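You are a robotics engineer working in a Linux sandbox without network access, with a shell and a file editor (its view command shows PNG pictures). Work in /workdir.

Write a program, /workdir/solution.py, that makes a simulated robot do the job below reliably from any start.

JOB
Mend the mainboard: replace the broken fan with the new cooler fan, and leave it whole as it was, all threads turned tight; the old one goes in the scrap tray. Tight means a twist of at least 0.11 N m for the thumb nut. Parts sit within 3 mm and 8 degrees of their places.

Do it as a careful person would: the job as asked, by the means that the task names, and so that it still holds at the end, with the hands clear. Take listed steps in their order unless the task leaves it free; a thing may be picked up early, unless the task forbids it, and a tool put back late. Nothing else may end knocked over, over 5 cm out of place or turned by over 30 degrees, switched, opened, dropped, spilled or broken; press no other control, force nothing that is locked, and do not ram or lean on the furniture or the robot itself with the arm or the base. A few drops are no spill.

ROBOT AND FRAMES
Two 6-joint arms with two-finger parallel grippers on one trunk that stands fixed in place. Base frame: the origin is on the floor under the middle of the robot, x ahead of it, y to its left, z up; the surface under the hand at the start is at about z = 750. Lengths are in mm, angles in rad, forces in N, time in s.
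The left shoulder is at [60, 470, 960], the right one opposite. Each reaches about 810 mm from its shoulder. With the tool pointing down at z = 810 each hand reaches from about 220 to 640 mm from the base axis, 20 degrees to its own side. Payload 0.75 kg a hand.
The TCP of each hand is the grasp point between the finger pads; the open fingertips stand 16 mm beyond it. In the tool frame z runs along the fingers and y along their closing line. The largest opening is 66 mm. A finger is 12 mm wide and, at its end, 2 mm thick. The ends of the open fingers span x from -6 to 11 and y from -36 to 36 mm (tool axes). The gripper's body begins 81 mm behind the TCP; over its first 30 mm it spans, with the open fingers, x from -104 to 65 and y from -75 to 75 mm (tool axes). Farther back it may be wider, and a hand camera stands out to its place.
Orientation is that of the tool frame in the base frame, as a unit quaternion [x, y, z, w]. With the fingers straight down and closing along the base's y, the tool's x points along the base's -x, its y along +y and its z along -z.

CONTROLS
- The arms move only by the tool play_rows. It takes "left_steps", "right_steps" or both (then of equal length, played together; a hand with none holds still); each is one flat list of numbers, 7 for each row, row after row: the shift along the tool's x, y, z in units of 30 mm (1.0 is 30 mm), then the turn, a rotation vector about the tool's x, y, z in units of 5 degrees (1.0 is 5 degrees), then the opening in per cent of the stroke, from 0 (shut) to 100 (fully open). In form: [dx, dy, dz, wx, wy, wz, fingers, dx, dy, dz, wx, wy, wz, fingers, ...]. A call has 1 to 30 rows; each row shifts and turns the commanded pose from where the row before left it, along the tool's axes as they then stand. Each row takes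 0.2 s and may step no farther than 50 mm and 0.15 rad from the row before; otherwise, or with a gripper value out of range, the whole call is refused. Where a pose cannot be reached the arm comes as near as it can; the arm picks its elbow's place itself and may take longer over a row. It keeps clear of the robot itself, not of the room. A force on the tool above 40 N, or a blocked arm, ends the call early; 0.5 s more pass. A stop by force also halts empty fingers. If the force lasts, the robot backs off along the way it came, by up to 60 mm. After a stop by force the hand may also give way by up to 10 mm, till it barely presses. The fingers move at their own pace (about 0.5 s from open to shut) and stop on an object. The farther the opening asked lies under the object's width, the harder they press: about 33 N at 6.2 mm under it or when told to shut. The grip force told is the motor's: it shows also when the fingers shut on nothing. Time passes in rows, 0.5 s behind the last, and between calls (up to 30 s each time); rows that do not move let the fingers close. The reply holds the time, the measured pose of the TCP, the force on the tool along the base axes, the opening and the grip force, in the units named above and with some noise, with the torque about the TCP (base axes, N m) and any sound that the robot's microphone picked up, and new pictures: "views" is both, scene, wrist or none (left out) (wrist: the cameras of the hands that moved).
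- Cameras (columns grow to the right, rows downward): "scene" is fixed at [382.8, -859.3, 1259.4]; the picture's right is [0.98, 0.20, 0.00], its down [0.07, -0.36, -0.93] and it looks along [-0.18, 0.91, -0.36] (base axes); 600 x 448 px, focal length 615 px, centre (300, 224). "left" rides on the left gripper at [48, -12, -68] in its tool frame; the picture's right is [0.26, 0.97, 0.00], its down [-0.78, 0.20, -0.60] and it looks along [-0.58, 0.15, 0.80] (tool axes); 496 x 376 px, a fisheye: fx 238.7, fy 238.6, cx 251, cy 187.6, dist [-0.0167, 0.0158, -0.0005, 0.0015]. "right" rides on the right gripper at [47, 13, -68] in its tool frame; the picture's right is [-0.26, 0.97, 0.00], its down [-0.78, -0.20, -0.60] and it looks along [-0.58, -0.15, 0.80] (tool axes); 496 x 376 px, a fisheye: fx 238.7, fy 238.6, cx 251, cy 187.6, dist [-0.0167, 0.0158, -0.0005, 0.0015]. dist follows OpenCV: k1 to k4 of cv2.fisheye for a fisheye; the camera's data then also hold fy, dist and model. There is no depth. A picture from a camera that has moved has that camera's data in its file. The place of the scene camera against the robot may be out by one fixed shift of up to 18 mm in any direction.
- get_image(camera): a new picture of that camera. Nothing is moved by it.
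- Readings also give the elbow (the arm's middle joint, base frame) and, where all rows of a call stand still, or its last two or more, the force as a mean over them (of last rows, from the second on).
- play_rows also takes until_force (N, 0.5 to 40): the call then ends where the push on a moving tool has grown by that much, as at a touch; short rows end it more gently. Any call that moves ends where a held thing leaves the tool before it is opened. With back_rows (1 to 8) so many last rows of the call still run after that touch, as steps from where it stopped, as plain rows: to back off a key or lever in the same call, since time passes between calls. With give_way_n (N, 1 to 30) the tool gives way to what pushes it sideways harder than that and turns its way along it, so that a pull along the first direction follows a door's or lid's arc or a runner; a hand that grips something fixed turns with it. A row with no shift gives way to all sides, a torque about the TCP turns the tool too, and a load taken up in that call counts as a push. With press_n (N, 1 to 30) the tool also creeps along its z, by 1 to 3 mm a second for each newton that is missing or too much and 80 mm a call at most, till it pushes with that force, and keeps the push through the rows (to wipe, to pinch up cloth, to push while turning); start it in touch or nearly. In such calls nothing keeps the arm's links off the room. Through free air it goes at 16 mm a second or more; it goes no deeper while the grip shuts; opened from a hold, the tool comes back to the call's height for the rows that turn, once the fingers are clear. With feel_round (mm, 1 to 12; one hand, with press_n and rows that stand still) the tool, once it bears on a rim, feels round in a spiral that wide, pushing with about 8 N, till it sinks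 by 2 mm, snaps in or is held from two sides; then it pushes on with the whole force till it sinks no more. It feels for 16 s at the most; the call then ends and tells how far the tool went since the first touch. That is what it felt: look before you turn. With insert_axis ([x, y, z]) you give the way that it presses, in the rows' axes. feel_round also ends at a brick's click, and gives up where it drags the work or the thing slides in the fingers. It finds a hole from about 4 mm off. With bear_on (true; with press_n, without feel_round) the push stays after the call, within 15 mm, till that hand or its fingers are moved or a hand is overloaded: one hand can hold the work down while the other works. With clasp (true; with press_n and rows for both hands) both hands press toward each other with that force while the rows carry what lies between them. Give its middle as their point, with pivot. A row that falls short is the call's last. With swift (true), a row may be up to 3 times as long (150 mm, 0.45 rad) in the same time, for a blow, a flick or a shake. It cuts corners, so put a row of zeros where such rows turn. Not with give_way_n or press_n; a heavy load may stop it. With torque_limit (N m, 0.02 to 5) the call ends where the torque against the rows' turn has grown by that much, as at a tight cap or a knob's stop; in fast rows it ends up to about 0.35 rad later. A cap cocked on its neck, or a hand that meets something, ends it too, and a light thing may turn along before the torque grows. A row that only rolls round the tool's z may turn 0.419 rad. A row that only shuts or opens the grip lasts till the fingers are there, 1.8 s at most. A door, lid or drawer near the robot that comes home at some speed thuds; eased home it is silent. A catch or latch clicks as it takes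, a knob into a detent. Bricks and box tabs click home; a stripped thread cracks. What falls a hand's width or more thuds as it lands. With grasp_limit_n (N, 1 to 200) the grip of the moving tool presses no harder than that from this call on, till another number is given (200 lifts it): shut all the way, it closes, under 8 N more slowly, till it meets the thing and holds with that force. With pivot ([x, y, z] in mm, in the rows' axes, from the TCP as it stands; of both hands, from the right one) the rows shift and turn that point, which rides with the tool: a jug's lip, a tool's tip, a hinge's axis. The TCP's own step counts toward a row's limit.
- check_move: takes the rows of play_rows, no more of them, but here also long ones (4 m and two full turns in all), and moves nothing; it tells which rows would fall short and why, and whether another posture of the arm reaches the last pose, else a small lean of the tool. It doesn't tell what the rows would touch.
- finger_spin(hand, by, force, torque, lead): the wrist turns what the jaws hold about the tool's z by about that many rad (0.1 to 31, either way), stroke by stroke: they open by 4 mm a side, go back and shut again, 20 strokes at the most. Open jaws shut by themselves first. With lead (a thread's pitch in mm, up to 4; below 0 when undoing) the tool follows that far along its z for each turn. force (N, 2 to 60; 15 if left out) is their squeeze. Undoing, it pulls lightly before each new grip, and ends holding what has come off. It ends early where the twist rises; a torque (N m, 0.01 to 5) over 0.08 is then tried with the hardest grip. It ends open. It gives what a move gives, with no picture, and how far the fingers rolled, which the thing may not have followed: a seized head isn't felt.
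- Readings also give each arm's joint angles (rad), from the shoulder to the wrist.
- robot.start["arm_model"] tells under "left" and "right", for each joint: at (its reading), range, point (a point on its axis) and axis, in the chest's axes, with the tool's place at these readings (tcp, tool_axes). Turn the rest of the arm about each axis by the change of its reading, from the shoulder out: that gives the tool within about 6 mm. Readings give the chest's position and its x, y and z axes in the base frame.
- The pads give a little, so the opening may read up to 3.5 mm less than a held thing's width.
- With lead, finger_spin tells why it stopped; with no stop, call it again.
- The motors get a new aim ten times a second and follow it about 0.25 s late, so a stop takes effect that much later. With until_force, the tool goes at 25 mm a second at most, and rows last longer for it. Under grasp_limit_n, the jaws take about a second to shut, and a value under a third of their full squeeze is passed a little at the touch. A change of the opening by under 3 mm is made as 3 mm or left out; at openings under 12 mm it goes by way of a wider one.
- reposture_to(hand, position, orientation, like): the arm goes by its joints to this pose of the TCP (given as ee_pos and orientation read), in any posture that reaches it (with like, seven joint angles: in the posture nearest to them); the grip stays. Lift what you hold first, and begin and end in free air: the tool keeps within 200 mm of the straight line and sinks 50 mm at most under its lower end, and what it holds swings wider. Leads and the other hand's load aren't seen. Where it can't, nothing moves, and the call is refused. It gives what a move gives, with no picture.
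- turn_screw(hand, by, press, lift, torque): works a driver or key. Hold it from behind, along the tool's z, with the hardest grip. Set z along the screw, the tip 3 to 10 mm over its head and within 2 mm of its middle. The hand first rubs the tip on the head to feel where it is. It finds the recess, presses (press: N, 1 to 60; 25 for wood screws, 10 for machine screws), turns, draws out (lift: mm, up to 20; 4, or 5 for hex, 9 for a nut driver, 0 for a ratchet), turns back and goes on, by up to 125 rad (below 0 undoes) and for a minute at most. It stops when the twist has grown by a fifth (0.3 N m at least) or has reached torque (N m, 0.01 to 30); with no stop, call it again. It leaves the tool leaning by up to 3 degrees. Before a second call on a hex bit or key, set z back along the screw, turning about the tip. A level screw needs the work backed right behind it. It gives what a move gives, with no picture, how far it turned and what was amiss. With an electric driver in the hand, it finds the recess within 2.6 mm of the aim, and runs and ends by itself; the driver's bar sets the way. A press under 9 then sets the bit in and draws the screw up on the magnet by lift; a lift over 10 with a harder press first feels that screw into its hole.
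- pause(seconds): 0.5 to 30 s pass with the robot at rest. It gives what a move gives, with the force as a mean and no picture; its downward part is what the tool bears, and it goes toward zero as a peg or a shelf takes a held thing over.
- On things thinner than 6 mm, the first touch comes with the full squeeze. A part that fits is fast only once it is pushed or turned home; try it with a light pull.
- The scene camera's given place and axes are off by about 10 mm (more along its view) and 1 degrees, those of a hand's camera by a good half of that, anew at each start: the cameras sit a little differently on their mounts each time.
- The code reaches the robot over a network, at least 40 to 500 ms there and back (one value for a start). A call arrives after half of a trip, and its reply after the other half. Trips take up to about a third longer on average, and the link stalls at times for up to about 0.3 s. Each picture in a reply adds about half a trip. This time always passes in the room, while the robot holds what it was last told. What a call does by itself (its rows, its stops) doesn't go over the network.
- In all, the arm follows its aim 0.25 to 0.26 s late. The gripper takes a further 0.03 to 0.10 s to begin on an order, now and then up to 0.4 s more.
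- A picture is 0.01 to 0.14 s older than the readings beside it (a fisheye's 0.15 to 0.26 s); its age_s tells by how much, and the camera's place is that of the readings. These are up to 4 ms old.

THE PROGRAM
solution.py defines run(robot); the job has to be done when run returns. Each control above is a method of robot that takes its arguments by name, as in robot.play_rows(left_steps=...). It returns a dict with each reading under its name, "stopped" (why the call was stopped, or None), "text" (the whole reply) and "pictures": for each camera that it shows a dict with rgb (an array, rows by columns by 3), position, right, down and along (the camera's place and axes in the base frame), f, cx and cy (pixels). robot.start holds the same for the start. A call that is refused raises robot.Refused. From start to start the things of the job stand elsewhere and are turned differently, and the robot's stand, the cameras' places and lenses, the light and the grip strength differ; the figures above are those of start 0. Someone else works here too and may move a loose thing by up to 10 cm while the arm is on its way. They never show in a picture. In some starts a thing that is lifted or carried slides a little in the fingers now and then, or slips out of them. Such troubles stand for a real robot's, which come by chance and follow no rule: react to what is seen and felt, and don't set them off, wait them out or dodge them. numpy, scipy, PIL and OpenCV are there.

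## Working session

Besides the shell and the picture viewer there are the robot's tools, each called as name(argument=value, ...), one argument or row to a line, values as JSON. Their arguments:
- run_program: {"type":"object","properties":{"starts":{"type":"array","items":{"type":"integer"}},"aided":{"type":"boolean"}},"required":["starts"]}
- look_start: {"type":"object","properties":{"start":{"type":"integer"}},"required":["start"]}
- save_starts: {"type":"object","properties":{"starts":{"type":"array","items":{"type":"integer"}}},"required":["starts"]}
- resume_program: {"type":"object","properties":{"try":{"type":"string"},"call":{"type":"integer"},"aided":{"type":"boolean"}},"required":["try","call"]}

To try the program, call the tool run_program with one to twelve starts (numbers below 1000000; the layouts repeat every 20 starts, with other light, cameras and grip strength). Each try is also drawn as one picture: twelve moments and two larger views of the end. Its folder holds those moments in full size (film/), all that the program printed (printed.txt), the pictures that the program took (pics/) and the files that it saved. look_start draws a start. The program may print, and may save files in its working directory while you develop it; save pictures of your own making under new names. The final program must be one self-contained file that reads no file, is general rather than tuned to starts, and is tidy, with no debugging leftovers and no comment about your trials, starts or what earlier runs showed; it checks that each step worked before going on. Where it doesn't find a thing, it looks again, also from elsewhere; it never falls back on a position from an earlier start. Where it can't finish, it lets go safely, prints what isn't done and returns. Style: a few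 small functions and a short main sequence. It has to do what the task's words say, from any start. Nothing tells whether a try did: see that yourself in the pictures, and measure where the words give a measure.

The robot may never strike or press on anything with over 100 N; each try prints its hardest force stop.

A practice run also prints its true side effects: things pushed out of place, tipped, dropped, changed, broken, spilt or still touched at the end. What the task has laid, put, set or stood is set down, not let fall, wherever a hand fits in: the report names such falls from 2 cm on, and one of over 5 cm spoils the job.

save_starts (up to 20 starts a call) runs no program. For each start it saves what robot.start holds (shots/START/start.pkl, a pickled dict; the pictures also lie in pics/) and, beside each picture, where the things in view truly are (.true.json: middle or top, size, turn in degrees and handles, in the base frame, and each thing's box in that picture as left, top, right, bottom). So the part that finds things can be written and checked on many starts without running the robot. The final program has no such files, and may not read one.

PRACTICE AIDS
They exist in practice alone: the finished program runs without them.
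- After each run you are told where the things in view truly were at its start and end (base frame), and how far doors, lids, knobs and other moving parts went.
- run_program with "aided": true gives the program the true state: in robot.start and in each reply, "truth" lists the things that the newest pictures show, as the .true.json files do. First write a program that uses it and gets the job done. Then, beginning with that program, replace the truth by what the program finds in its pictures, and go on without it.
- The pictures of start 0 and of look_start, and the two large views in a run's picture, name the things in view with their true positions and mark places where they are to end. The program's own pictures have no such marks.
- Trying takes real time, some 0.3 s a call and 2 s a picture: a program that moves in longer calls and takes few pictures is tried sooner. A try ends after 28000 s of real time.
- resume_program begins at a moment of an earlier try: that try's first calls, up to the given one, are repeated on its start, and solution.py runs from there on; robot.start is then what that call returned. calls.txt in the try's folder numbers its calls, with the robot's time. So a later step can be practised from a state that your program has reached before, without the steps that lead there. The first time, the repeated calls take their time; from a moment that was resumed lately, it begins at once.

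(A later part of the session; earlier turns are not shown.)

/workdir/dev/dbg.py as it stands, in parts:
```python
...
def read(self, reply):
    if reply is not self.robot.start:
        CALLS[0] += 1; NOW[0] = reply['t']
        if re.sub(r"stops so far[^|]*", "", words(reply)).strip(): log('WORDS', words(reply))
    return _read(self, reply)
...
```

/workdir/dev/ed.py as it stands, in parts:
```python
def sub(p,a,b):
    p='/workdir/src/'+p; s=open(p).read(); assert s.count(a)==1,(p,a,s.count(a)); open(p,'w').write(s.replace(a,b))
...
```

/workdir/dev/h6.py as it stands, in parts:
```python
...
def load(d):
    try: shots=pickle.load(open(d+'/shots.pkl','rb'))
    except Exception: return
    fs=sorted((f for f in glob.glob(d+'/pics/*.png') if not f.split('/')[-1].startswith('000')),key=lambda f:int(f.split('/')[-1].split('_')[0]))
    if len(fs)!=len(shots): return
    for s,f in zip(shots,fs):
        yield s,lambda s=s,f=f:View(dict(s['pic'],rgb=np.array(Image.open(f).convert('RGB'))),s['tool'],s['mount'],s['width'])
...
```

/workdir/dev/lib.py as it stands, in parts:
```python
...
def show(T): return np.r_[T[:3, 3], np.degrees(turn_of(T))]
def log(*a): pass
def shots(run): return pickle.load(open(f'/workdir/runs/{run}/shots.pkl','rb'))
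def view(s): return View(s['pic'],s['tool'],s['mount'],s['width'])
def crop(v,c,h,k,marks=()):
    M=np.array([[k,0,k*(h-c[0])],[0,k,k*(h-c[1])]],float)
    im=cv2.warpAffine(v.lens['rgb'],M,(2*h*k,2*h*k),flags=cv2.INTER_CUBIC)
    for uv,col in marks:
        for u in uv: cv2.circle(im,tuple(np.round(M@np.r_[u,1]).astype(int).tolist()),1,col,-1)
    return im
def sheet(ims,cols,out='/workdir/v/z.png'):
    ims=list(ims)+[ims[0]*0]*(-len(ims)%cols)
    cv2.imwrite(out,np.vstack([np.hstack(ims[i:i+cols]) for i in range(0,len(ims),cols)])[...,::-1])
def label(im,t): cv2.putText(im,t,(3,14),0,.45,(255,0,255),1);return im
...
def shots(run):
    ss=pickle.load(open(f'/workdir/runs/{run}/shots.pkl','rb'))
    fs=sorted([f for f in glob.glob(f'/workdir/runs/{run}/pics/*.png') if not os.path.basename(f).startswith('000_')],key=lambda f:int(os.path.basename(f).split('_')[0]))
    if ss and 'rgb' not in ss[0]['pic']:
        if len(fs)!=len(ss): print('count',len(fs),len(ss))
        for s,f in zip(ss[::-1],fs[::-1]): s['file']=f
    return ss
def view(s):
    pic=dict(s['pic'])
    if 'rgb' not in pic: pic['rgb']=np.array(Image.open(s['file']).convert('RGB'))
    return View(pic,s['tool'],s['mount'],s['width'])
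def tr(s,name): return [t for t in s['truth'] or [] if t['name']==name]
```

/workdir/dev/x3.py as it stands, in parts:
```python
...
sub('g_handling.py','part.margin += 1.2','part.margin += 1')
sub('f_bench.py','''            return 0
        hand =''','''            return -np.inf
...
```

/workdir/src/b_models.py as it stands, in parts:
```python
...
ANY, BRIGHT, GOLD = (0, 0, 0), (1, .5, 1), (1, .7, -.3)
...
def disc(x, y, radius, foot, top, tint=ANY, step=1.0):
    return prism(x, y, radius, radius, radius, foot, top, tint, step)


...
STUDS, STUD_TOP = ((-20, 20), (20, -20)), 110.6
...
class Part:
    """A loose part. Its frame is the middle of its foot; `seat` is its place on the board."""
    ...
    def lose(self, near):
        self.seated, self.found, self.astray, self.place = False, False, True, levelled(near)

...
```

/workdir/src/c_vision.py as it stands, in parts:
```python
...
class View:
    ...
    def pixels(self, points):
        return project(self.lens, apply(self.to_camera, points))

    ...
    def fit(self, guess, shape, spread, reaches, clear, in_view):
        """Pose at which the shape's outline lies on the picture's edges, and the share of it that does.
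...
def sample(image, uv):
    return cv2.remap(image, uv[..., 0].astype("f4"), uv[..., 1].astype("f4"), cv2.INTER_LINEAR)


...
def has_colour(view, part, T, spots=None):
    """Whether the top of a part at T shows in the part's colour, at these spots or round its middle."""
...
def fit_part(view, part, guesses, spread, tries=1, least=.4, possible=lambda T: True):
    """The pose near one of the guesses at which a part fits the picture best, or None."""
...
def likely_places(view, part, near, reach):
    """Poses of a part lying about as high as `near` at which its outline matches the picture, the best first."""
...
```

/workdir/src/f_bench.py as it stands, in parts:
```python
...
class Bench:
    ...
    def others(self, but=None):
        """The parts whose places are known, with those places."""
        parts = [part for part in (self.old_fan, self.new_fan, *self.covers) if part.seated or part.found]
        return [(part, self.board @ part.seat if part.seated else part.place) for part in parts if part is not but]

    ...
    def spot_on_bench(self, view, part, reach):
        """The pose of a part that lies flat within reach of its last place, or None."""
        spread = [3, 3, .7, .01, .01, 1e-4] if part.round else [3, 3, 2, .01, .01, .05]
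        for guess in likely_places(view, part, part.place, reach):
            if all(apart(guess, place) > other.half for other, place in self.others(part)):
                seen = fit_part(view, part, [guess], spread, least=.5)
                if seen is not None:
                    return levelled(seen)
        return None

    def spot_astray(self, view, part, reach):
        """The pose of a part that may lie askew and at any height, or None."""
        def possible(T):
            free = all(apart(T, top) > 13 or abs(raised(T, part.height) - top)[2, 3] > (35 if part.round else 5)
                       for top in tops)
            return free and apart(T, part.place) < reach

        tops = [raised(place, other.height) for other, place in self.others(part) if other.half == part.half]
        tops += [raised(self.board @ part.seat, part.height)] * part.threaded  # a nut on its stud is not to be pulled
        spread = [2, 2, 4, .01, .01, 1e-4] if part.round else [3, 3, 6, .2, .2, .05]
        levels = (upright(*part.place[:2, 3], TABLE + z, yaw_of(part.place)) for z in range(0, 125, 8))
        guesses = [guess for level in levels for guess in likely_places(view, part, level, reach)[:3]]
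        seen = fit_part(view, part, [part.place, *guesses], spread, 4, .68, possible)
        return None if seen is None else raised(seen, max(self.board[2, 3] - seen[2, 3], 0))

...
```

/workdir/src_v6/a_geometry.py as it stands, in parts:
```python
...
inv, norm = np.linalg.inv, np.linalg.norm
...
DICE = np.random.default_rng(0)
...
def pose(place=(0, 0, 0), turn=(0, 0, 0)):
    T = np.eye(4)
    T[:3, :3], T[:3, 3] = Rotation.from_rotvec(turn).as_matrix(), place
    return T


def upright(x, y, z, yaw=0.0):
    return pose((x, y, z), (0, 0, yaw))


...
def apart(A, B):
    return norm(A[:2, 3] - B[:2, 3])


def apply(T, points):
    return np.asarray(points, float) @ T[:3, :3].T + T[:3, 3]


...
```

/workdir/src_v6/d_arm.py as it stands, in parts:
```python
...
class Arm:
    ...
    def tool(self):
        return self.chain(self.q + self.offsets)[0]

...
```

View /workdir/runs/060_start95/film.png

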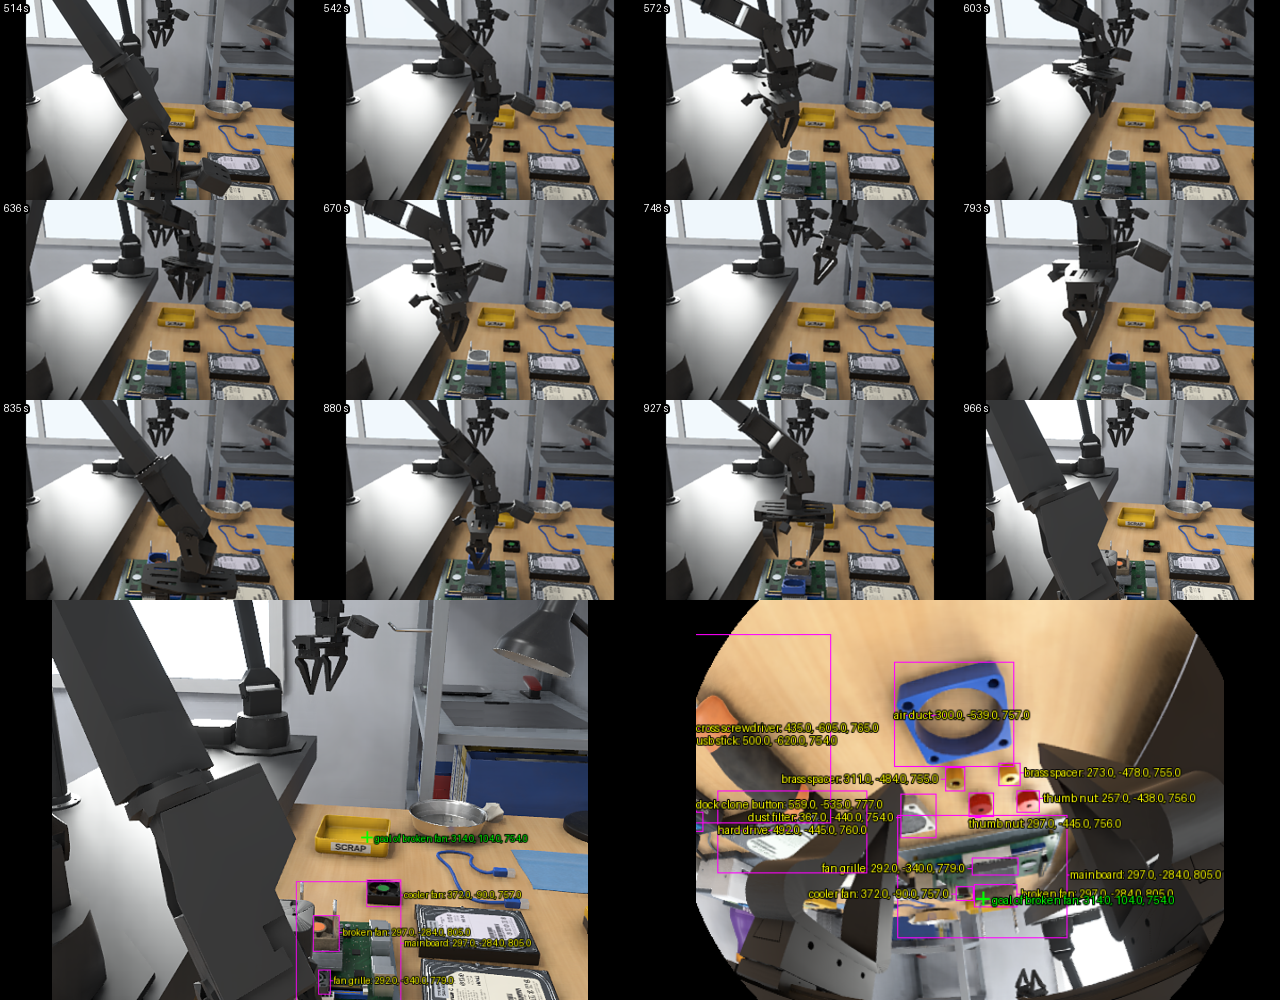

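```bash
cd /workdir && cat > dev/x4.py <<'E'
exec(open('/workdir/dev/lib.py').read())
ss=shots('060_start95')
d=pickle.load(open('/workdir/runs/060_start95/cp0294.pkl','rb'))
g=Part("grille", 25, 8, (0, 0, 85.6))
ims=[]
for s in ss:
    if 296<=s['call']<=316:
        v=view(s)
        best=(0,None)
        for k in range(40):
            T=upright(298,-342,775,np.radians(3.5))@pose(turn=(np.radians(-17 if k%2 else 17),0,0))@pose(DICE.normal(size=3)*2,DICE.normal(size=3)*.03)
            T,sh=v.fit(T,g.shape,[3,3,6,.2,.2,.05],(6,4,3,2,1.5),v.whole,.9)
            if sh>best[0]:best=(sh,T)
        print(s['call'],round(best[0],2),show(best[1]) if best[1] is not None else None, best[1] is not None and has_colour(v,g,best[1]))
        c=v.pixels(np.array([[298,-342,779.]]))[0]
        ims.append(label(crop(v,c,60,3),str(s['call'])))
sheet(ims,4)
E
python3 dev/x4.py; grep -v "peaks\|sink\|  board\|truth" runs/060_start95/log.txt | cut -c1-250 | sed -n '/===== lay_aside air duct/,$p'
```

```text
count 51 50
296 0.77 [ 297.57 -344.48  779.24  -16.78    1.98    3.65] True
298 0.44 [ 299.57 -344.52  767.43  -19.87    0.1     3.15] True
300 0.53 [ 297.97 -348.32  779.85  -22.95   -3.4     3.01] True
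302 0.7 [ 300.01 -342.08  773.46  -16.77   -1.73    3.84] True
304 0.6 [ 300.72 -343.82  771.13  -18.82    4.76    6.66] True
306 0 None False
308 0 None False
310 0 None False
314 0.61 [ 298.6  -345.94  771.38    3.79    3.67    0.94] True
316 0.66 [ 293.01 -344.65  778.68   22.6    10.73    2.66] True
 852 ===== lay_aside air duct call 401
 861 look look<look_at 404
 861 shift air duct right [ 285.97 -534.22  750.59    0.      0.      3.22] [  3.5   0.   17.2   0.  180.    0. ]
 866 look look<see_on_studs 406
 866   fit air duct 0.87 0 [ 0.43 -0.44 -0.92  0.04 -0.61 -0.12]
 866 seat air duct [ 0.43 -0.44 -0.92  0.04 -0.61 -0.12]
 873   settled 4 [-0.34 -0.31  0.41] [ 6.   4.4 -4.2]
 875 shut air duct 48.7 32.7 [ 3.2   0.32 20.6 ] [-2.9, -1.1, 0.1] call 412
 876 look look<shut_on_plate 413
 876   fit air duct 0.8 0 [ 0.83 -0.21 -0.68  0.53 -0.77  0.37]
 876   depth air duct 0 5.28
 882   settled 3 [-0.42 -0.57 -0.32] [ 3.2  2.6 -3.7]
 884 shut air duct 48.7 32.8 [ 2.95  0.57 19.89] [0.8, 0.7, -0.4] call 419
 884 look look<shut_on_plate 420
 884   fit air duct 0.83 0 [ 0.81 -0.14 -0.07  0.04 -0.54  0.22]
 884   depth air duct 1 3.96
 889 look look<see_load_and_board 422
 889   fit air duct 0.88 0 [-0.24  0.08  0.22 -0.23  0.59 -0.31]
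 892 SLIP air duct 62
 896 MISHAP the air duct has slipped call 426
 898 dropped air duct [ 303.26 -347.05  900.22   -8.57  178.97   -0.81]
 904 look look<find_board 430
 904 ===== lay_aside air duct call 430
 910 look look<look_at 432
 910   fit air duct 0.83 0 [  0.55   5.32 -97.65 -16.54   0.11   0.57]
 910 seen air duct [ 301.24 -342.16  782.8   -16.54   -0.66    5.87] True
 919 look look<look_at 434
 919 shift air duct right [ 305.13 -539.84  750.74    0.      0.      4.44] [  -0.     -3.01   19.25 -114.69  114.69   23.25]
 927 look look<take_from_bench 437
 927   fit air duct 0.9 0 [-0.19  0.41  1.17  0.03 -0.08 -0.39]
 927 seen air duct [ 300.98 -341.45  783.8   -16.5    -0.79    5.5 ] True
 932 look look<take_from_bench 439
 932   fit air duct 0.85 0 [-0.68 -0.94 -0.35 -0.08  0.55  0.11]
 932 seen air duct [ 300.4  -342.52  783.73  -16.61   -0.23    5.52] True
 937   settled 1 [ 0.15  0.12 -0.32] [1.1 0.2 3.6]
 939 shut air duct 48.7 32.8 [ 4.83  0.13 18.56] [1.1, 2.5, 0.2] call 442
 941 look look<take_from_bench 444
 941   fit air duct 0.84 0 [ 0.17  0.6   1.54  1.04 -0.57 -0.27]
 952 look look<set_down 448
 952   fit air duct 0.83 0 [-0.04  0.4  -0.14 -0.19  0.02  0.1 ]
 953   settled 0 [ 0.6   1.78 -0.41] [ 1.1 -1.4  4.4]
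 961 down air duct [1.67 2.07 0.44 0.   0.   0.28] [1.0, -2.6, 8.9]
 965 look look<set_down 459
 965   fit air duct 0.98 0 [ 0.05  2.06 -1.92 -0.   -0.09 -0.07]
 965 seen air duct [ 307.5  -536.59  749.26    0.      0.      4.64] False
```

View /workdir/v/z.png

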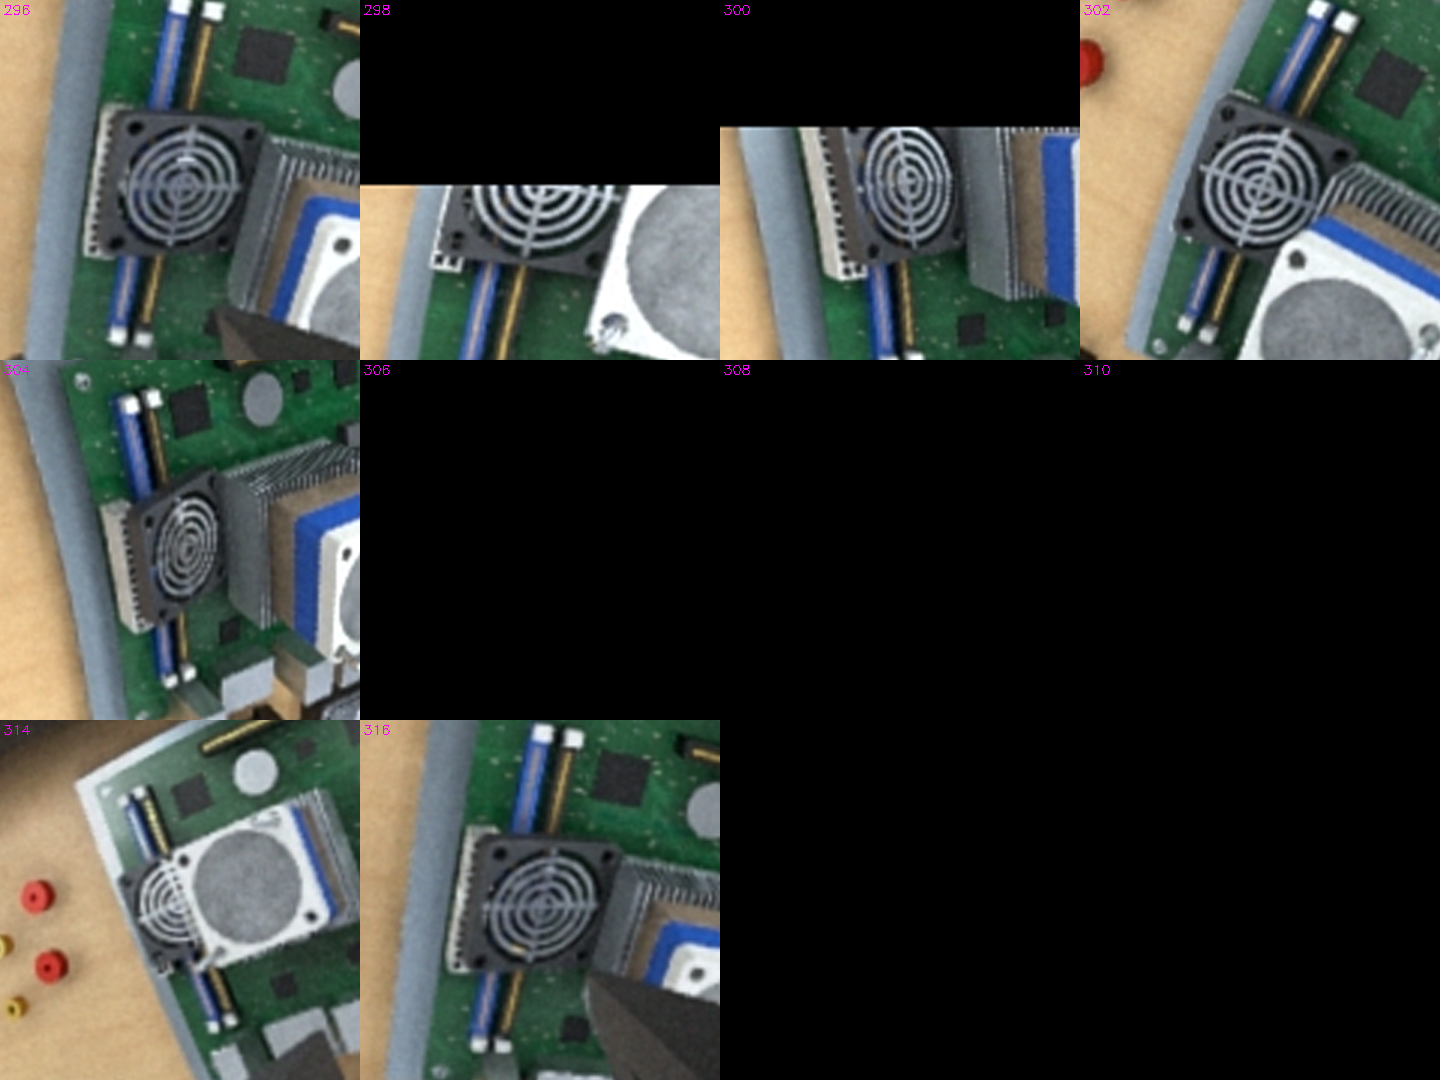

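```bash
cd /workdir && cat dev/drops.py; grep -l DROP runs/*/log.txt | tr '\n' ' '
```

```text
exec(open('/workdir/dev/lib.py').read())
nm={'grille':'fan grille','spacer':'brass spacer'}
def samples(pat='025'):
    for run in sorted(os.path.basename(d) for d in glob.glob(f'/workdir/runs/{pat}*')):
        ss=[s for s in shots(run) if 'fallen' in s]; known=[]
        for i,s in enumerate(ss):
            ts=tr(s,nm.get(s['fallen'],s['fallen']))
            mb=tr(s,'mainboard')
            s['ts']=ts; s['mb']=mb[0] if mb else None
            yield run,s
if __name__=='__main__':
  last=None
  for run,s in samples():
    if (run,s['index'])==last: continue
    last=(run,s['index']); mb=s['mb']
    B=upright(*mb['centre'][:2],750,np.radians(mb['yaw']+90))
    print(run,s['fallen'],apply(inv(s['board']),s['near'][:3,3])[:2].round(),[(apply(inv(B),t['centre']).round().tolist(),t.get('tilt')) for t in s['ts']])
runs/025_start0/log.txt runs/025_start1/log.txt runs/025_start2/log.txt runs/025_start3/log.txt runs/025_start4/log.txt runs/025_start5/log.txt 
```

```bash
cd /workdir && cat > dev/x5.py <<'E'
exec(open('/workdir/dev/lib.py').read())
nm={'grille':'fan grille','spacer':'brass spacer'}
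class B(Bench):
    def __init__(s):
        s.board=s.tray=None
        s.old_fan = Part("broken fan", 25, 15, (0, 0, 47.6), (5, 45))
        s.new_fan = Part("cooler fan", 25, 15, (0, 0, 47.6), (95, 175), seated=False)
        s.covers = [Part("air duct", 25, 14, (0, 0, 62.6), (195, 255), 24),
                       Part("dust filter", 25, 9, (0, 0, 76.6)), Part("grille", 25, 8, (0, 0, 85.6))]
        s.covers += [Part("spacer", 6.5, 10, (*stud, 93.6), (30, 75), 4.6) for stud in STUDS]
        s.covers += [Part("thumb nut", 9, 12, (*stud, 103.6), (-25, 16)) for stud in STUDS]
def cases():
    for run in sorted(os.path.basename(d) for d in glob.glob('/workdir/runs/025*')):
        for s in shots(run):
            if 'fallen' in s and s['index']<4: yield run,s,s['index'],s['board'],s['near']
    for run,cp,calls,idx in (('060_start95',294,(296,298,300,302,304,316),3),('060_start95',333,(335,337,350),2),('057_start95',325,(327,333,339,341,343,345,351,357,369,381,387),3)):
        d=pickle.load(open(f'/workdir/runs/{run}/cp{cp:04d}.pkl','rb'))
        for s in shots(run):
            if s['call'] in calls: yield run,s,idx,d['board'],d['parts'][idx+1][1]
ok=bad=miss=0;t0=time.time()
for run,s,idx,board,near in cases():
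    b=B();b.board=board
    parts=[b.old_fan,*b.covers]
    for p in parts[idx:]:p.seated=False
    p=parts[idx];p.lose(near)
    ts=tr(s,nm.get(p.name,p.name));mb=tr(s,'mainboard')
    T=b.spot_astray(view(s),p,130)
    err=None
    if T is not None and ts and mb:
        Bt=upright(*mb[0]['centre'][:2],750,np.radians(mb[0]['yaw']+90))
        err=apply(inv(board)@T,(0,0,p.height/2))-apply(inv(Bt),ts[0]['centre'])
        tilt=np.degrees(np.arccos(T[2,2]))
    good=err is not None and norm(err[:2])<8 and abs(err[2])<10
    ok+=good;miss+=T is None;bad+=T is not None and not good
    print(run,s['call'],p.name,'tilt',[t.get('tilt') for t in ts],None if T is None else (err.round(),round(tilt)) if err is not None else show(T),'' if good or T is None else 'BAD')
print(ok,bad,miss,time.time()-t0)
E
python3 dev/x5.py > v/x5a.txt 2>&1 &
cp -r src src_v7; sleep 200; wait; tail -75 v/x5a.txt
```

```text
025_start0 303 grille tilt [180] (array([0., 1., 0.]), 2) 
025_start0 306 grille tilt [180] (array([-1.,  3.,  0.]), 1) 
025_start0 326 dust filter tilt [171] (array([-2., -2., -0.]), 10) 
025_start0 329 dust filter tilt [171] (array([-2.,  1., -2.]), 9) 
025_start0 346 air duct tilt [56] None 
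025_start0 349 air duct tilt [56] None 
025_start0 365 broken fan tilt [2] None 
025_start0 368 broken fan tilt [2] (array([-3.,  2., -3.]), 2) 
025_start1 260 grille tilt [17] None 
025_start1 262 grille tilt [17] None 
025_start1 281 dust filter tilt [18] (array([-2., -2.,  2.]), 11) 
025_start1 284 dust filter tilt [18] (array([-2.,  1., -2.]), 17) 
025_start1 305 air duct tilt [50] None 
025_start1 307 air duct tilt [50] None 
025_start2 268 grille tilt [17] None 
025_start2 270 grille tilt [17] None 
025_start2 289 dust filter tilt [14] (array([ 1., -1., -1.]), 13) 
025_start2 291 dust filter tilt [14] (array([ 1.,  1., -2.]), 15) 
025_start2 313 air duct tilt [19] (array([ 1., -1., -1.]), 19) 
025_start2 315 air duct tilt [19] (array([-0., -1., -0.]), 19) 
025_start2 338 broken fan tilt [10] None 
025_start2 341 broken fan tilt [10] (array([-0.,  0., -1.]), 11) 
025_start3 313 grille tilt [43] None 
025_start3 316 grille tilt [43] None 
025_start3 333 dust filter tilt [0] (array([-1.,  0., -0.]), 0) 
025_start3 336 dust filter tilt [0] None 
025_start4 271 grille tilt [3] (array([ 0.,  0., -2.]), 3) 
025_start4 274 grille tilt [3] (array([ 0., -0., -3.]), 8) 
025_start4 293 dust filter tilt [3] (array([ 0.,  0., -1.]), 1) 
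025_start4 296 dust filter tilt [3] (array([ 0.,  0., -1.]), 2) 
025_start4 315 air duct tilt [8] (array([ 0., -0.,  1.]), 7) 
025_start4 318 air duct tilt [8] (array([ 1.,  3., -3.]), 7) 
025_start4 337 broken fan tilt [8] (array([-0.,  1., -1.]), 10) 
025_start4 340 broken fan tilt [8] (array([ 0.,  1., -1.]), 8) 
count 51 50
060_start95 296 grille tilt [17] None 
060_start95 298 grille tilt [17] None 
060_start95 300 grille tilt [17] None 
060_start95 302 grille tilt [17] None 
060_start95 304 grille tilt [17] None 
060_start95 316 grille tilt [17] None 
count 51 50
060_start95 335 dust filter tilt [19] (array([ 0., -1., -2.]), 19) 
060_start95 337 dust filter tilt [19] (array([ 1., -1., -2.]), 18) 
060_start95 350 dust filter tilt [19] (array([-40.,  60.,  41.]), 4) BAD
count 67 66
057_start95 327 grille tilt [16] (array([ 1.,  2., -8.]), 17) 
057_start95 333 grille tilt [16] None 
057_start95 339 grille tilt [16] None 
057_start95 341 grille tilt [16] None 
057_start95 343 grille tilt [16] None 
057_start95 345 grille tilt [16] (array([ 1., -0., -3.]), 16) 
057_start95 351 grille tilt [16] (array([0., 1., 0.]), 17) 
057_start95 357 grille tilt [16] (array([76., -2., 65.]), 1) BAD
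057_start95 369 grille tilt [16] (array([-36.,  59.,  60.]), 6) BAD
057_start95 381 grille tilt [16] (array([ 0.,  1., -1.]), 17) 
057_start95 387 grille tilt [16] None 
27 3 24 328.0633158683777
```

```bash
cd /workdir && cat > dev/x6.py <<'E'
import sys; sys.path.insert(0,'/workdir/dev')
from ed import sub
sub('f_bench.py','(35 if part.round else 5)','(35 if part.round else 12)')
sub('f_bench.py','''        seen = fit_part(view, part, [part.place, *guesses], spread, 4, .68, possible)
''','''        rough = fit_part(view, part, [part.place, *guesses], spread, 3, .45, possible)
        seen = None if rough is None else fit_part(view, part, [rough], spread, 80, .68, possible)
''')
sub('f_bench.py','''            if all(apart(guess, place) > other.half for other, place in self.others(part)):
''','''            beside_board = abs(inv(self.board) @ guess)[:2, 3].max() > 90
            if beside_board and all(apart(guess, place) > other.half for other, place in self.others(part)):
''')
E
python3 dev/x6.py; python3 dev/x5.py > v/x5b.txt 2>&1 &
cd /workdir; cat > dev/x7.py <<'E'
exec(open('/workdir/dev/lib.py').read())
g=Part("grille", 25, 8, (0, 0, 85.6))
ims=[];n=0
for run in ('054_start95','051_start70','051_start62','051_start72'):
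  for s in shots(run):
    if s['load']=='grille' and s['tag'].startswith(('set_down','take_from_bench')):
        v=view(s);T=fit_part(v,g,[v.tool@s['held']],[3,3,2,.02,.1,.03],15)
        if T is None: continue
        st=np.arange(-28,28,.125)
        P=np.stack(np.meshgrid(st,st,[8.],indexing='ij'),-1)[:,:,0]
        im=sample(v.image,v.pixels(apply(T,P))).clip(0,255).astype('u1')
        r=np.hypot(P[...,0],P[...,1]);prof=np.array([np.median(im[(r>a-.15)&(r<a+.15)]) for a in np.arange(.5,24,.25)])
        pk=[a for i,a in enumerate(np.arange(.5,24,.25)) if 0<i<len(prof)-1 and prof[i]>=prof[max(i-5,0):i+6].max()]
        print(run,pk);ims.append(im)
sheet(ims[:6],3)
E
python3 dev/x7.py
```

```text
054_start95 [np.float64(2.25), np.float64(2.5), np.float64(4.75), np.float64(7.0), np.float64(11.25), np.float64(11.5), np.float64(14.5), np.float64(14.75), np.float64(18.25), np.float64(18.5)]
054_start95 [np.float64(0.75), np.float64(1.0), np.float64(4.5), np.float64(6.75), np.float64(11.0), np.float64(15.5), np.float64(18.25), np.float64(18.5)]
051_start70 [np.float64(1.0), np.float64(1.25), np.float64(5.5), np.float64(5.75), np.float64(10.5), np.float64(14.0), np.float64(14.25), np.float64(18.5)]
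051_start70 [np.float64(1.0), np.float64(1.25), np.float64(1.5), np.float64(6.75), np.float64(10.5), np.float64(14.75), np.float64(15.0), np.float64(18.25), np.float64(18.5)]
051_start62 [np.float64(4.75), np.float64(5.0), np.float64(9.25), np.float64(9.5), np.float64(13.0), np.float64(17.5)]
051_start62 [np.float64(0.75), np.float64(1.0), np.float64(1.25), np.float64(1.5), np.float64(4.75), np.float64(5.0), np.float64(9.0), np.float64(9.25), np.float64(13.0), np.float64(14.75), np.float64(17.5), np.float64(23.5)]
051_start72 [np.float64(1.5), np.float64(4.75), np.float64(9.25), np.float64(15.25), np.float64(18.5), np.float64(23.5)]
051_start72 [np.float64(0.75), np.float64(1.0), np.float64(1.25), np.float64(1.5), np.float64(1.75), np.float64(2.0), np.float64(2.25), np.float64(4.5), np.float64(4.75), np.float64(9.25), np.float64(9.5), np.float64(15.0), np.float64(15.25), np.float64(15.5), np.float64(18.25), np.float64(18.5), np.float64(23.5)]
```

View /workdir/v/z.png

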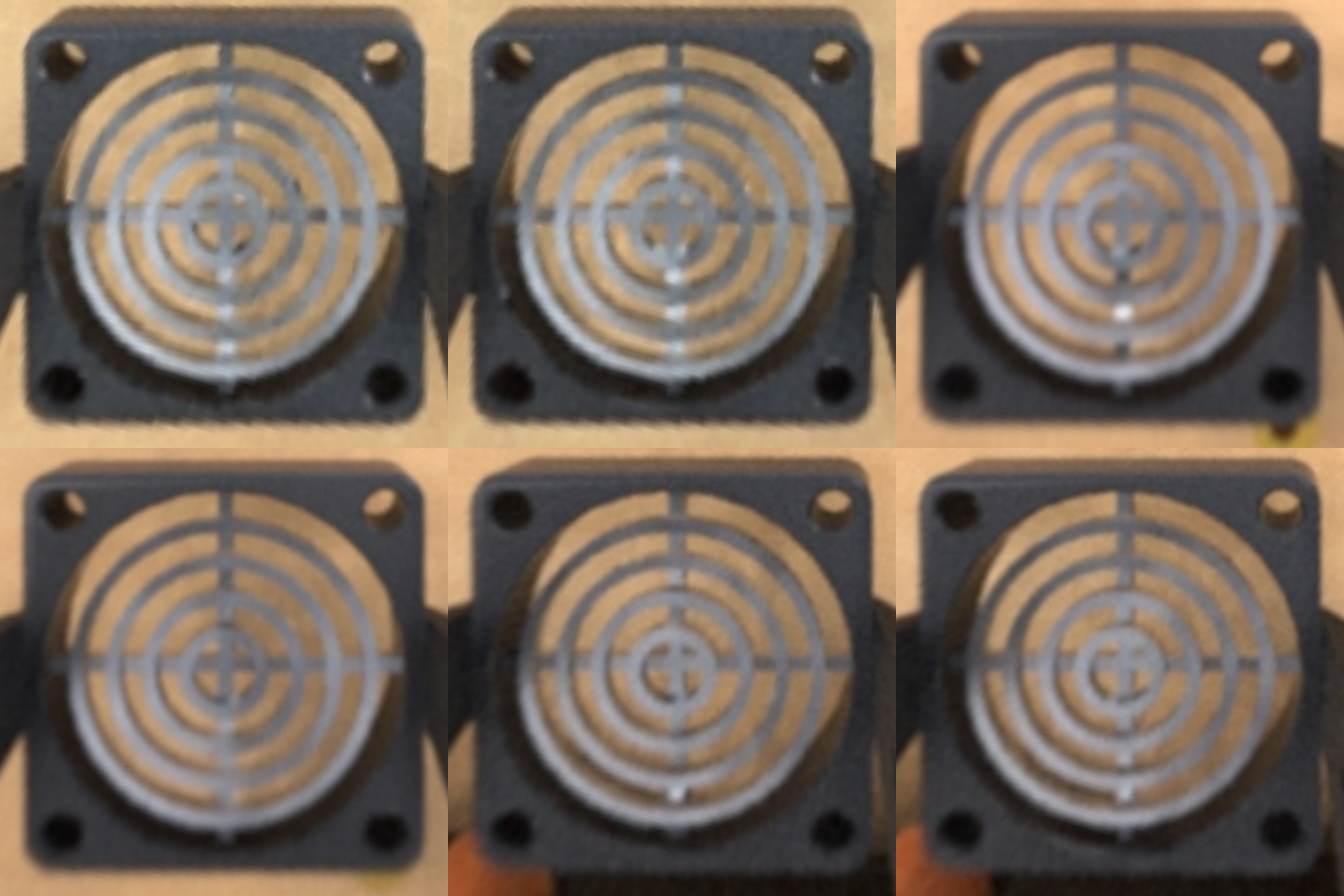

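```bash
cd /workdir; for i in $(seq 55); do pgrep -f dev/x5.py >/dev/null || break; sleep 10; done; cat v/x5b.txt
```

```text
025_start0 303 grille tilt [180] (array([0., 1., 0.]), 2) 
025_start0 306 grille tilt [180] (array([-1.,  3.,  0.]), 1) 
025_start0 326 dust filter tilt [171] (array([-2., -2.,  0.]), 10) 
025_start0 329 dust filter tilt [171] (array([-2.,  2., -2.]), 9) 
025_start0 346 air duct tilt [56] None 
025_start0 349 air duct tilt [56] None 
025_start0 365 broken fan tilt [2] None 
025_start0 368 broken fan tilt [2] (array([-3.,  3., -3.]), 2) 
025_start1 260 grille tilt [17] (array([-0., -1., -2.]), 17) 
025_start1 262 grille tilt [17] None 
025_start1 281 dust filter tilt [18] (array([-2., -2.,  2.]), 14) 
025_start1 284 dust filter tilt [18] (array([-2.,  1., -2.]), 17) 
025_start1 305 air duct tilt [50] (array([ 10., -34., -32.]), 18) BAD
025_start1 307 air duct tilt [50] None 
025_start2 268 grille tilt [17] None 
025_start2 270 grille tilt [17] None 
025_start2 289 dust filter tilt [14] (array([ 1., -1., -1.]), 16) 
025_start2 291 dust filter tilt [14] (array([ 1.,  1., -2.]), 16) 
025_start2 313 air duct tilt [19] (array([ 1., -1., -1.]), 19) 
025_start2 315 air duct tilt [19] (array([ 0., -1., -0.]), 19) 
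025_start2 338 broken fan tilt [10] None 
025_start2 341 broken fan tilt [10] (array([ 0.,  1., -1.]), 11) 
025_start3 313 grille tilt [43] None 
025_start3 316 grille tilt [43] (array([14., 63., 84.]), 19) BAD
025_start3 333 dust filter tilt [0] (array([-1.,  0.,  0.]), 0) 
025_start3 336 dust filter tilt [0] (array([-0.,  2.,  0.]), 0) 
025_start4 271 grille tilt [3] (array([ 0.,  0., -2.]), 3) 
025_start4 274 grille tilt [3] (array([ 17., 124.,  15.]), 28) BAD
025_start4 293 dust filter tilt [3] (array([ 0.,  0., -1.]), 2) 
025_start4 296 dust filter tilt [3] (array([ 0., -1.,  0.]), 3) 
025_start4 315 air duct tilt [8] (array([ 0., -0.,  1.]), 7) 
025_start4 318 air duct tilt [8] (array([ 1.,  1., -2.]), 7) 
025_start4 337 broken fan tilt [8] (array([-0.,  1., -1.]), 10) 
025_start4 340 broken fan tilt [8] (array([ 0.,  2., -1.]), 8) 
count 51 50
060_start95 296 grille tilt [17] (array([ 2., -1.,  0.]), 16) 
060_start95 298 grille tilt [17] None 
060_start95 300 grille tilt [17] None 
060_start95 302 grille tilt [17] None 
060_start95 304 grille tilt [17] None 
060_start95 316 grille tilt [17] None 
count 51 50
060_start95 335 dust filter tilt [19] (array([ 0., -1., -1.]), 19) 
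060_start95 337 dust filter tilt [19] (array([ 1., -1., -2.]), 18) 
060_start95 350 dust filter tilt [19] (array([ 1., -1., -3.]), 18) 
count 67 66
057_start95 327 grille tilt [16] (array([ 1.,  2., -9.]), 16) 
057_start95 333 grille tilt [16] (array([117.,  15.,  21.]), 12) BAD
057_start95 339 grille tilt [16] (array([117.,  15.,  21.]), 12) BAD
057_start95 341 grille tilt [16] (array([102., -83.,  12.]), 16) BAD
057_start95 343 grille tilt [16] (array([  2.,   7., -14.]), 19) BAD
057_start95 345 grille tilt [16] None 
057_start95 351 grille tilt [16] (array([0., 1., 0.]), 17) 
057_start95 357 grille tilt [16] None 
057_start95 369 grille tilt [16] (array([ 0.,  1., -1.]), 17) 
057_start95 381 grille tilt [16] (array([ 0.,  1., -1.]), 18) 
057_start95 387 grille tilt [16] None 
30 7 17 333.1130998134613
```

```bash
cd /workdir; python3 - <<'E'
s=open('dev/x5.py').read()
s=s.replace("ok=bad=miss=0;","""MODE=sys.argv[1]
def rings():
    out=[]
    for r in (4.6,9.2,13.8,18.4):
        d=disc(0,0,r,7.5,7.5,(1,1,1) if MODE=='b' else ANY,3);d[:,9]=1;out.append(d)
    return np.vstack(out)
ok=bad=miss=0;""").replace("    p=parts[idx];p.lose(near)\n","    p=parts[idx];p.lose(near)\n    if idx!=3: continue\n    p.shape=np.vstack([p.shape,rings()])\n").replace("exec(open('/workdir/dev/lib.py').read())","exec(open('/workdir/dev/lib.py').read())\nLAST=[0]\ndef log(*a):\n    if a[0]=='  fit': LAST[0]=a[2]").replace("'' if good","round(LAST[0],2),'' if good")
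open('dev/x8.py','w').write(s)
E
sed -i 's/spread, 80, .68/spread, 30, .68/' src/f_bench.py
python3 dev/x8.py b > v/x8b.txt 2>&1 & python3 dev/x8.py a > v/x8a.txt 2>&1; wait; paste v/x8b.txt v/x8a.txt | sed 's/array//g' | cut -c1-200
```

```text
025_start0 303 grille tilt [180] (([0., 1., 0.]), 5) 0.68 	025_start0 303 grille tilt [180] (([0., 1., 0.]), 6) 0.69 
025_start0 306 grille tilt [180] None 0.68 	025_start0 306 grille tilt [180] None 0.68 
025_start1 260 grille tilt [17] (([-0., -1., -2.]), 17) 0.87 	025_start1 260 grille tilt [17] None 0.68 
025_start1 262 grille tilt [17] None 0.68 	025_start1 262 grille tilt [17] None 0.68 
025_start2 268 grille tilt [17] (([ 0., -1., -1.]), 16) 0.76 	025_start2 268 grille tilt [17] None 0.68 
025_start2 270 grille tilt [17] None 0.68 	025_start2 270 grille tilt [17] (([42., 89., 45.]), 26) 0.68 BAD
025_start3 313 grille tilt [43] (([ 2.,  1., -2.]), 43) 0.79 	025_start3 313 grille tilt [43] (([ 2.,  2., -3.]), 42) 0.8 
025_start3 316 grille tilt [43] None 0.68 	025_start3 316 grille tilt [43] (([21., 54., 87.]), 18) 0.71 BAD
025_start4 271 grille tilt [3] (([ 0.,  0., -2.]), 2) 0.89 	025_start4 271 grille tilt [3] (([ 0.,  0., -2.]), 2) 0.89 
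025_start4 274 grille tilt [3] (([ 0.,  1., -2.]), 3) 0.82 	025_start4 274 grille tilt [3] (([ 0., -0., -2.]), 9) 0.73 
count 51 50	count 51 50
060_start95 296 grille tilt [17] (([ 1., -0., -0.]), 16) 0.76 	060_start95 296 grille tilt [17] (([ 1., -0., -0.]), 16) 0.76 
060_start95 298 grille tilt [17] None 0.68 	060_start95 298 grille tilt [17] None 0.68 
060_start95 300 grille tilt [17] (([ 0.,  2., -2.]), 16) 0.72 	060_start95 300 grille tilt [17] (([ 3.,  4., -9.]), 10) 0.68 
060_start95 302 grille tilt [17] (([ 2.,  1., -3.]), 17) 0.8 	060_start95 302 grille tilt [17] (([ 2.,  1., -3.]), 17) 0.8 
060_start95 304 grille tilt [17] None 0.68 	060_start95 304 grille tilt [17] None 0.68 
060_start95 316 grille tilt [17] (([ 1.,  0., -0.]), 16) 0.79 	060_start95 316 grille tilt [17] (([ 11.,   8., -23.]), 13) 0.69 BAD
count 51 50	count 51 50
count 67 66	count 67 66
057_start95 327 grille tilt [16] (([ 0.,  1., -1.]), 16) 0.89 	057_start95 327 grille tilt [16] (([ 0.,  1., -1.]), 16) 0.89 
057_start95 333 grille tilt [16] (([-0.,  1., -1.]), 16) 0.89 	057_start95 333 grille tilt [16] (([-0.,  1., -1.]), 16) 0.9 
057_start95 339 grille tilt [16] (([-1.,  0., -1.]), 17) 0.9 	057_start95 339 grille tilt [16] (([-1.,  0., -1.]), 17) 0.89 
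057_start95 341 grille tilt [16] None 0.68 	057_start95 341 grille tilt [16] None 0.68 
057_start95 343 grille tilt [16] (([-1.,  2., -2.]), 16) 0.87 	057_start95 343 grille tilt [16] (([-1.,  2., -2.]), 16) 0.87 
057_start95 345 grille tilt [16] (([ 1., -0., -3.]), 16) 0.78 	057_start95 345 grille tilt [16] (([ 1., -0., -3.]), 16) 0.78 
057_start95 351 grille tilt [16] (([ 1.,  1., -0.]), 17) 0.9 	057_start95 351 grille tilt [16] (([ 1.,  1., -0.]), 17) 0.9 
057_start95 357 grille tilt [16] (([ 0.,  0., -1.]), 16) 0.89 	057_start95 357 grille tilt [16] (([ 0.,  0., -1.]), 16) 0.89 
057_start95 369 grille tilt [16] (([ 0.,  1., -1.]), 17) 0.88 	057_start95 369 grille tilt [16] (([ 0.,  1., -0.]), 17) 0.89 
057_start95 381 grille tilt [16] (([ 1.,  1., -1.]), 17) 0.86 	057_start95 381 grille tilt [16] (([ 1.,  1., -1.]), 17) 0.87 
057_start95 387 grille tilt [16] (([ 1.,  1., -1.]), 16) 0.9 	057_start95 387 grille tilt [16] (([ 1.,  1., -1.]), 16) 0.9 
20 0 7 154.72755408287048	17 3 7 155.80276918411255
```

```bash
cd /workdir; sed -i "s/(1,1,1) if MODE=='b' else ANY/eval(MODE)/" dev/x8.py; cat > dev/x9.py <<'E'
exec(open('/workdir/dev/lib.py').read())
def rings(tint):
    out=[]
    for r in (4.6,9.2,13.8,18.4):
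        d=disc(0,0,r,7.5,7.5,tint,3);d[:,9]=1;out.append(d)
    return np.vstack(out)
LAST=[0]
def log(*a):
    if a[0]=='  fit': LAST[0]=a[2]
g=Part("grille", 25, 8, (0, 0, 85.6))
base=g.shape
res={}
for run in sorted(os.path.basename(d) for d in glob.glob('/workdir/runs/051*')):
  ss=shots(run)
  for s in ss:
    t=tr(s,'fan grille')
    if not t: continue
    v=None;g.shape=base
    if s['load']=='grille':
        kind='held';v=view(s);guess=v.tool@s['held'];spread=[3,3,2,.02,.1,.03]
    elif t[0]['centre'][2]<760 and norm(s['tool'][:2,3]-t[0]['centre'][:2])<90:
        kind='bench near' if s['tool'][2,3]<860 else 'bench far';v=view(s);g.place=upright(*t[0]['centre'][:2],750,np.radians(t[0]['yaw']+90))
        c=likely_places(v,g,g.place,20)
        if not c: continue
        guess=c[0];spread=[3,3,6,.2,.2,.05]
    else: continue
    T0=fit_part(v,g,[guess],spread,6);s0=LAST[0]
    if T0 is None: continue
    for tint in ((1,1,1),(0,0,1),(-.4,0,1)):
        g.shape=np.vstack([base,rings(tint)])
        T=fit_part(v,g,[guess],spread,6)
        res.setdefault((kind,tint),[]).append((s0,LAST[0],99 if T is None else norm((inv(T0)@T)[:3,3])))
for k,r in sorted(res.items()):
    r=np.array(r);print(k,len(r),np.percentile(r[:,0],[5,50]),np.percentile(r[:,1],[5,20,50]),np.percentile(r[:,2],[50,90,100]))
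E
python3 dev/x8.py "(-.4,0,1)" > v/x8a.txt 2>&1 & python3 dev/x9.py; wait; sed 's/array//g' v/x8a.txt
```

```text
('bench far', (-0.4, 0, 1)) 21 [0.58 0.66] [0.61 0.7  0.75] [0.93 3.68 5.77]
('bench far', (0, 0, 1)) 21 [0.58 0.66] [0.68 0.71 0.76] [1.07 3.36 4.42]
('bench far', (1, 1, 1)) 21 [0.58 0.66] [0.69 0.71 0.76] [0.86 3.4  4.79]
('bench near', (-0.4, 0, 1)) 52 [0.55 0.85] [0.57 0.79 0.87] [ 0.25  1.68 99.  ]
('bench near', (0, 0, 1)) 52 [0.55 0.85] [0.56 0.79 0.87] [ 0.26  1.67 99.  ]
('bench near', (1, 1, 1)) 52 [0.55 0.85] [0.58 0.79 0.87] [ 0.25  1.67 99.  ]
('held', (-0.4, 0, 1)) 75 [0.68 0.81] [0.57 0.62 0.66] [0.15 1.1  1.62]
('held', (0, 0, 1)) 75 [0.68 0.81] [0.58 0.61 0.67] [0.12 1.04 1.65]
('held', (1, 1, 1)) 75 [0.68 0.81] [0.55 0.6  0.65] [0.1  1.22 1.66]
025_start0 303 grille tilt [180] None 0.68 
025_start0 306 grille tilt [180] None 0.68 
025_start1 260 grille tilt [17] (([-0., -1., -2.]), 17) 0.87 
025_start1 262 grille tilt [17] None 0.68 
025_start2 268 grille tilt [17] (([ 0., -1., -1.]), 16) 0.74 
025_start2 270 grille tilt [17] None 0.68 
025_start3 313 grille tilt [43] (([ 2.,  1., -2.]), 42) 0.8 
025_start3 316 grille tilt [43] None 0.68 
025_start4 271 grille tilt [3] (([ 0.,  0., -2.]), 2) 0.89 
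025_start4 274 grille tilt [3] (([ 0.,  1., -2.]), 3) 0.78 
count 51 50
060_start95 296 grille tilt [17] (([ 1., -0., -0.]), 16) 0.76 
060_start95 298 grille tilt [17] None 0.68 
060_start95 300 grille tilt [17] (([ 0.,  2., -2.]), 16) 0.72 
060_start95 302 grille tilt [17] (([ 2.,  1., -3.]), 17) 0.81 
060_start95 304 grille tilt [17] None 0.68 
060_start95 316 grille tilt [17] (([ 1.,  0., -0.]), 16) 0.79 
count 51 50
count 67 66
057_start95 327 grille tilt [16] (([ 0.,  1., -1.]), 16) 0.89 
057_start95 333 grille tilt [16] (([-0.,  1., -1.]), 16) 0.89 
057_start95 339 grille tilt [16] (([-1.,  0., -1.]), 17) 0.9 
057_start95 341 grille tilt [16] None 0.68 
057_start95 343 grille tilt [16] (([-1.,  2., -2.]), 16) 0.87 
057_start95 345 grille tilt [16] (([ 1., -0., -3.]), 16) 0.78 
057_start95 351 grille tilt [16] (([ 1.,  1., -1.]), 17) 0.9 
057_start95 357 grille tilt [16] (([ 0.,  0., -1.]), 16) 0.89 
057_start95 369 grille tilt [16] (([ 1.,  1., -1.]), 17) 0.88 
057_start95 381 grille tilt [16] (([ 1.,  1., -1.]), 17) 0.87 
057_start95 387 grille tilt [16] (([ 1.,  1., -1.]), 17) 0.9 
19 0 8 156.79606652259827
```

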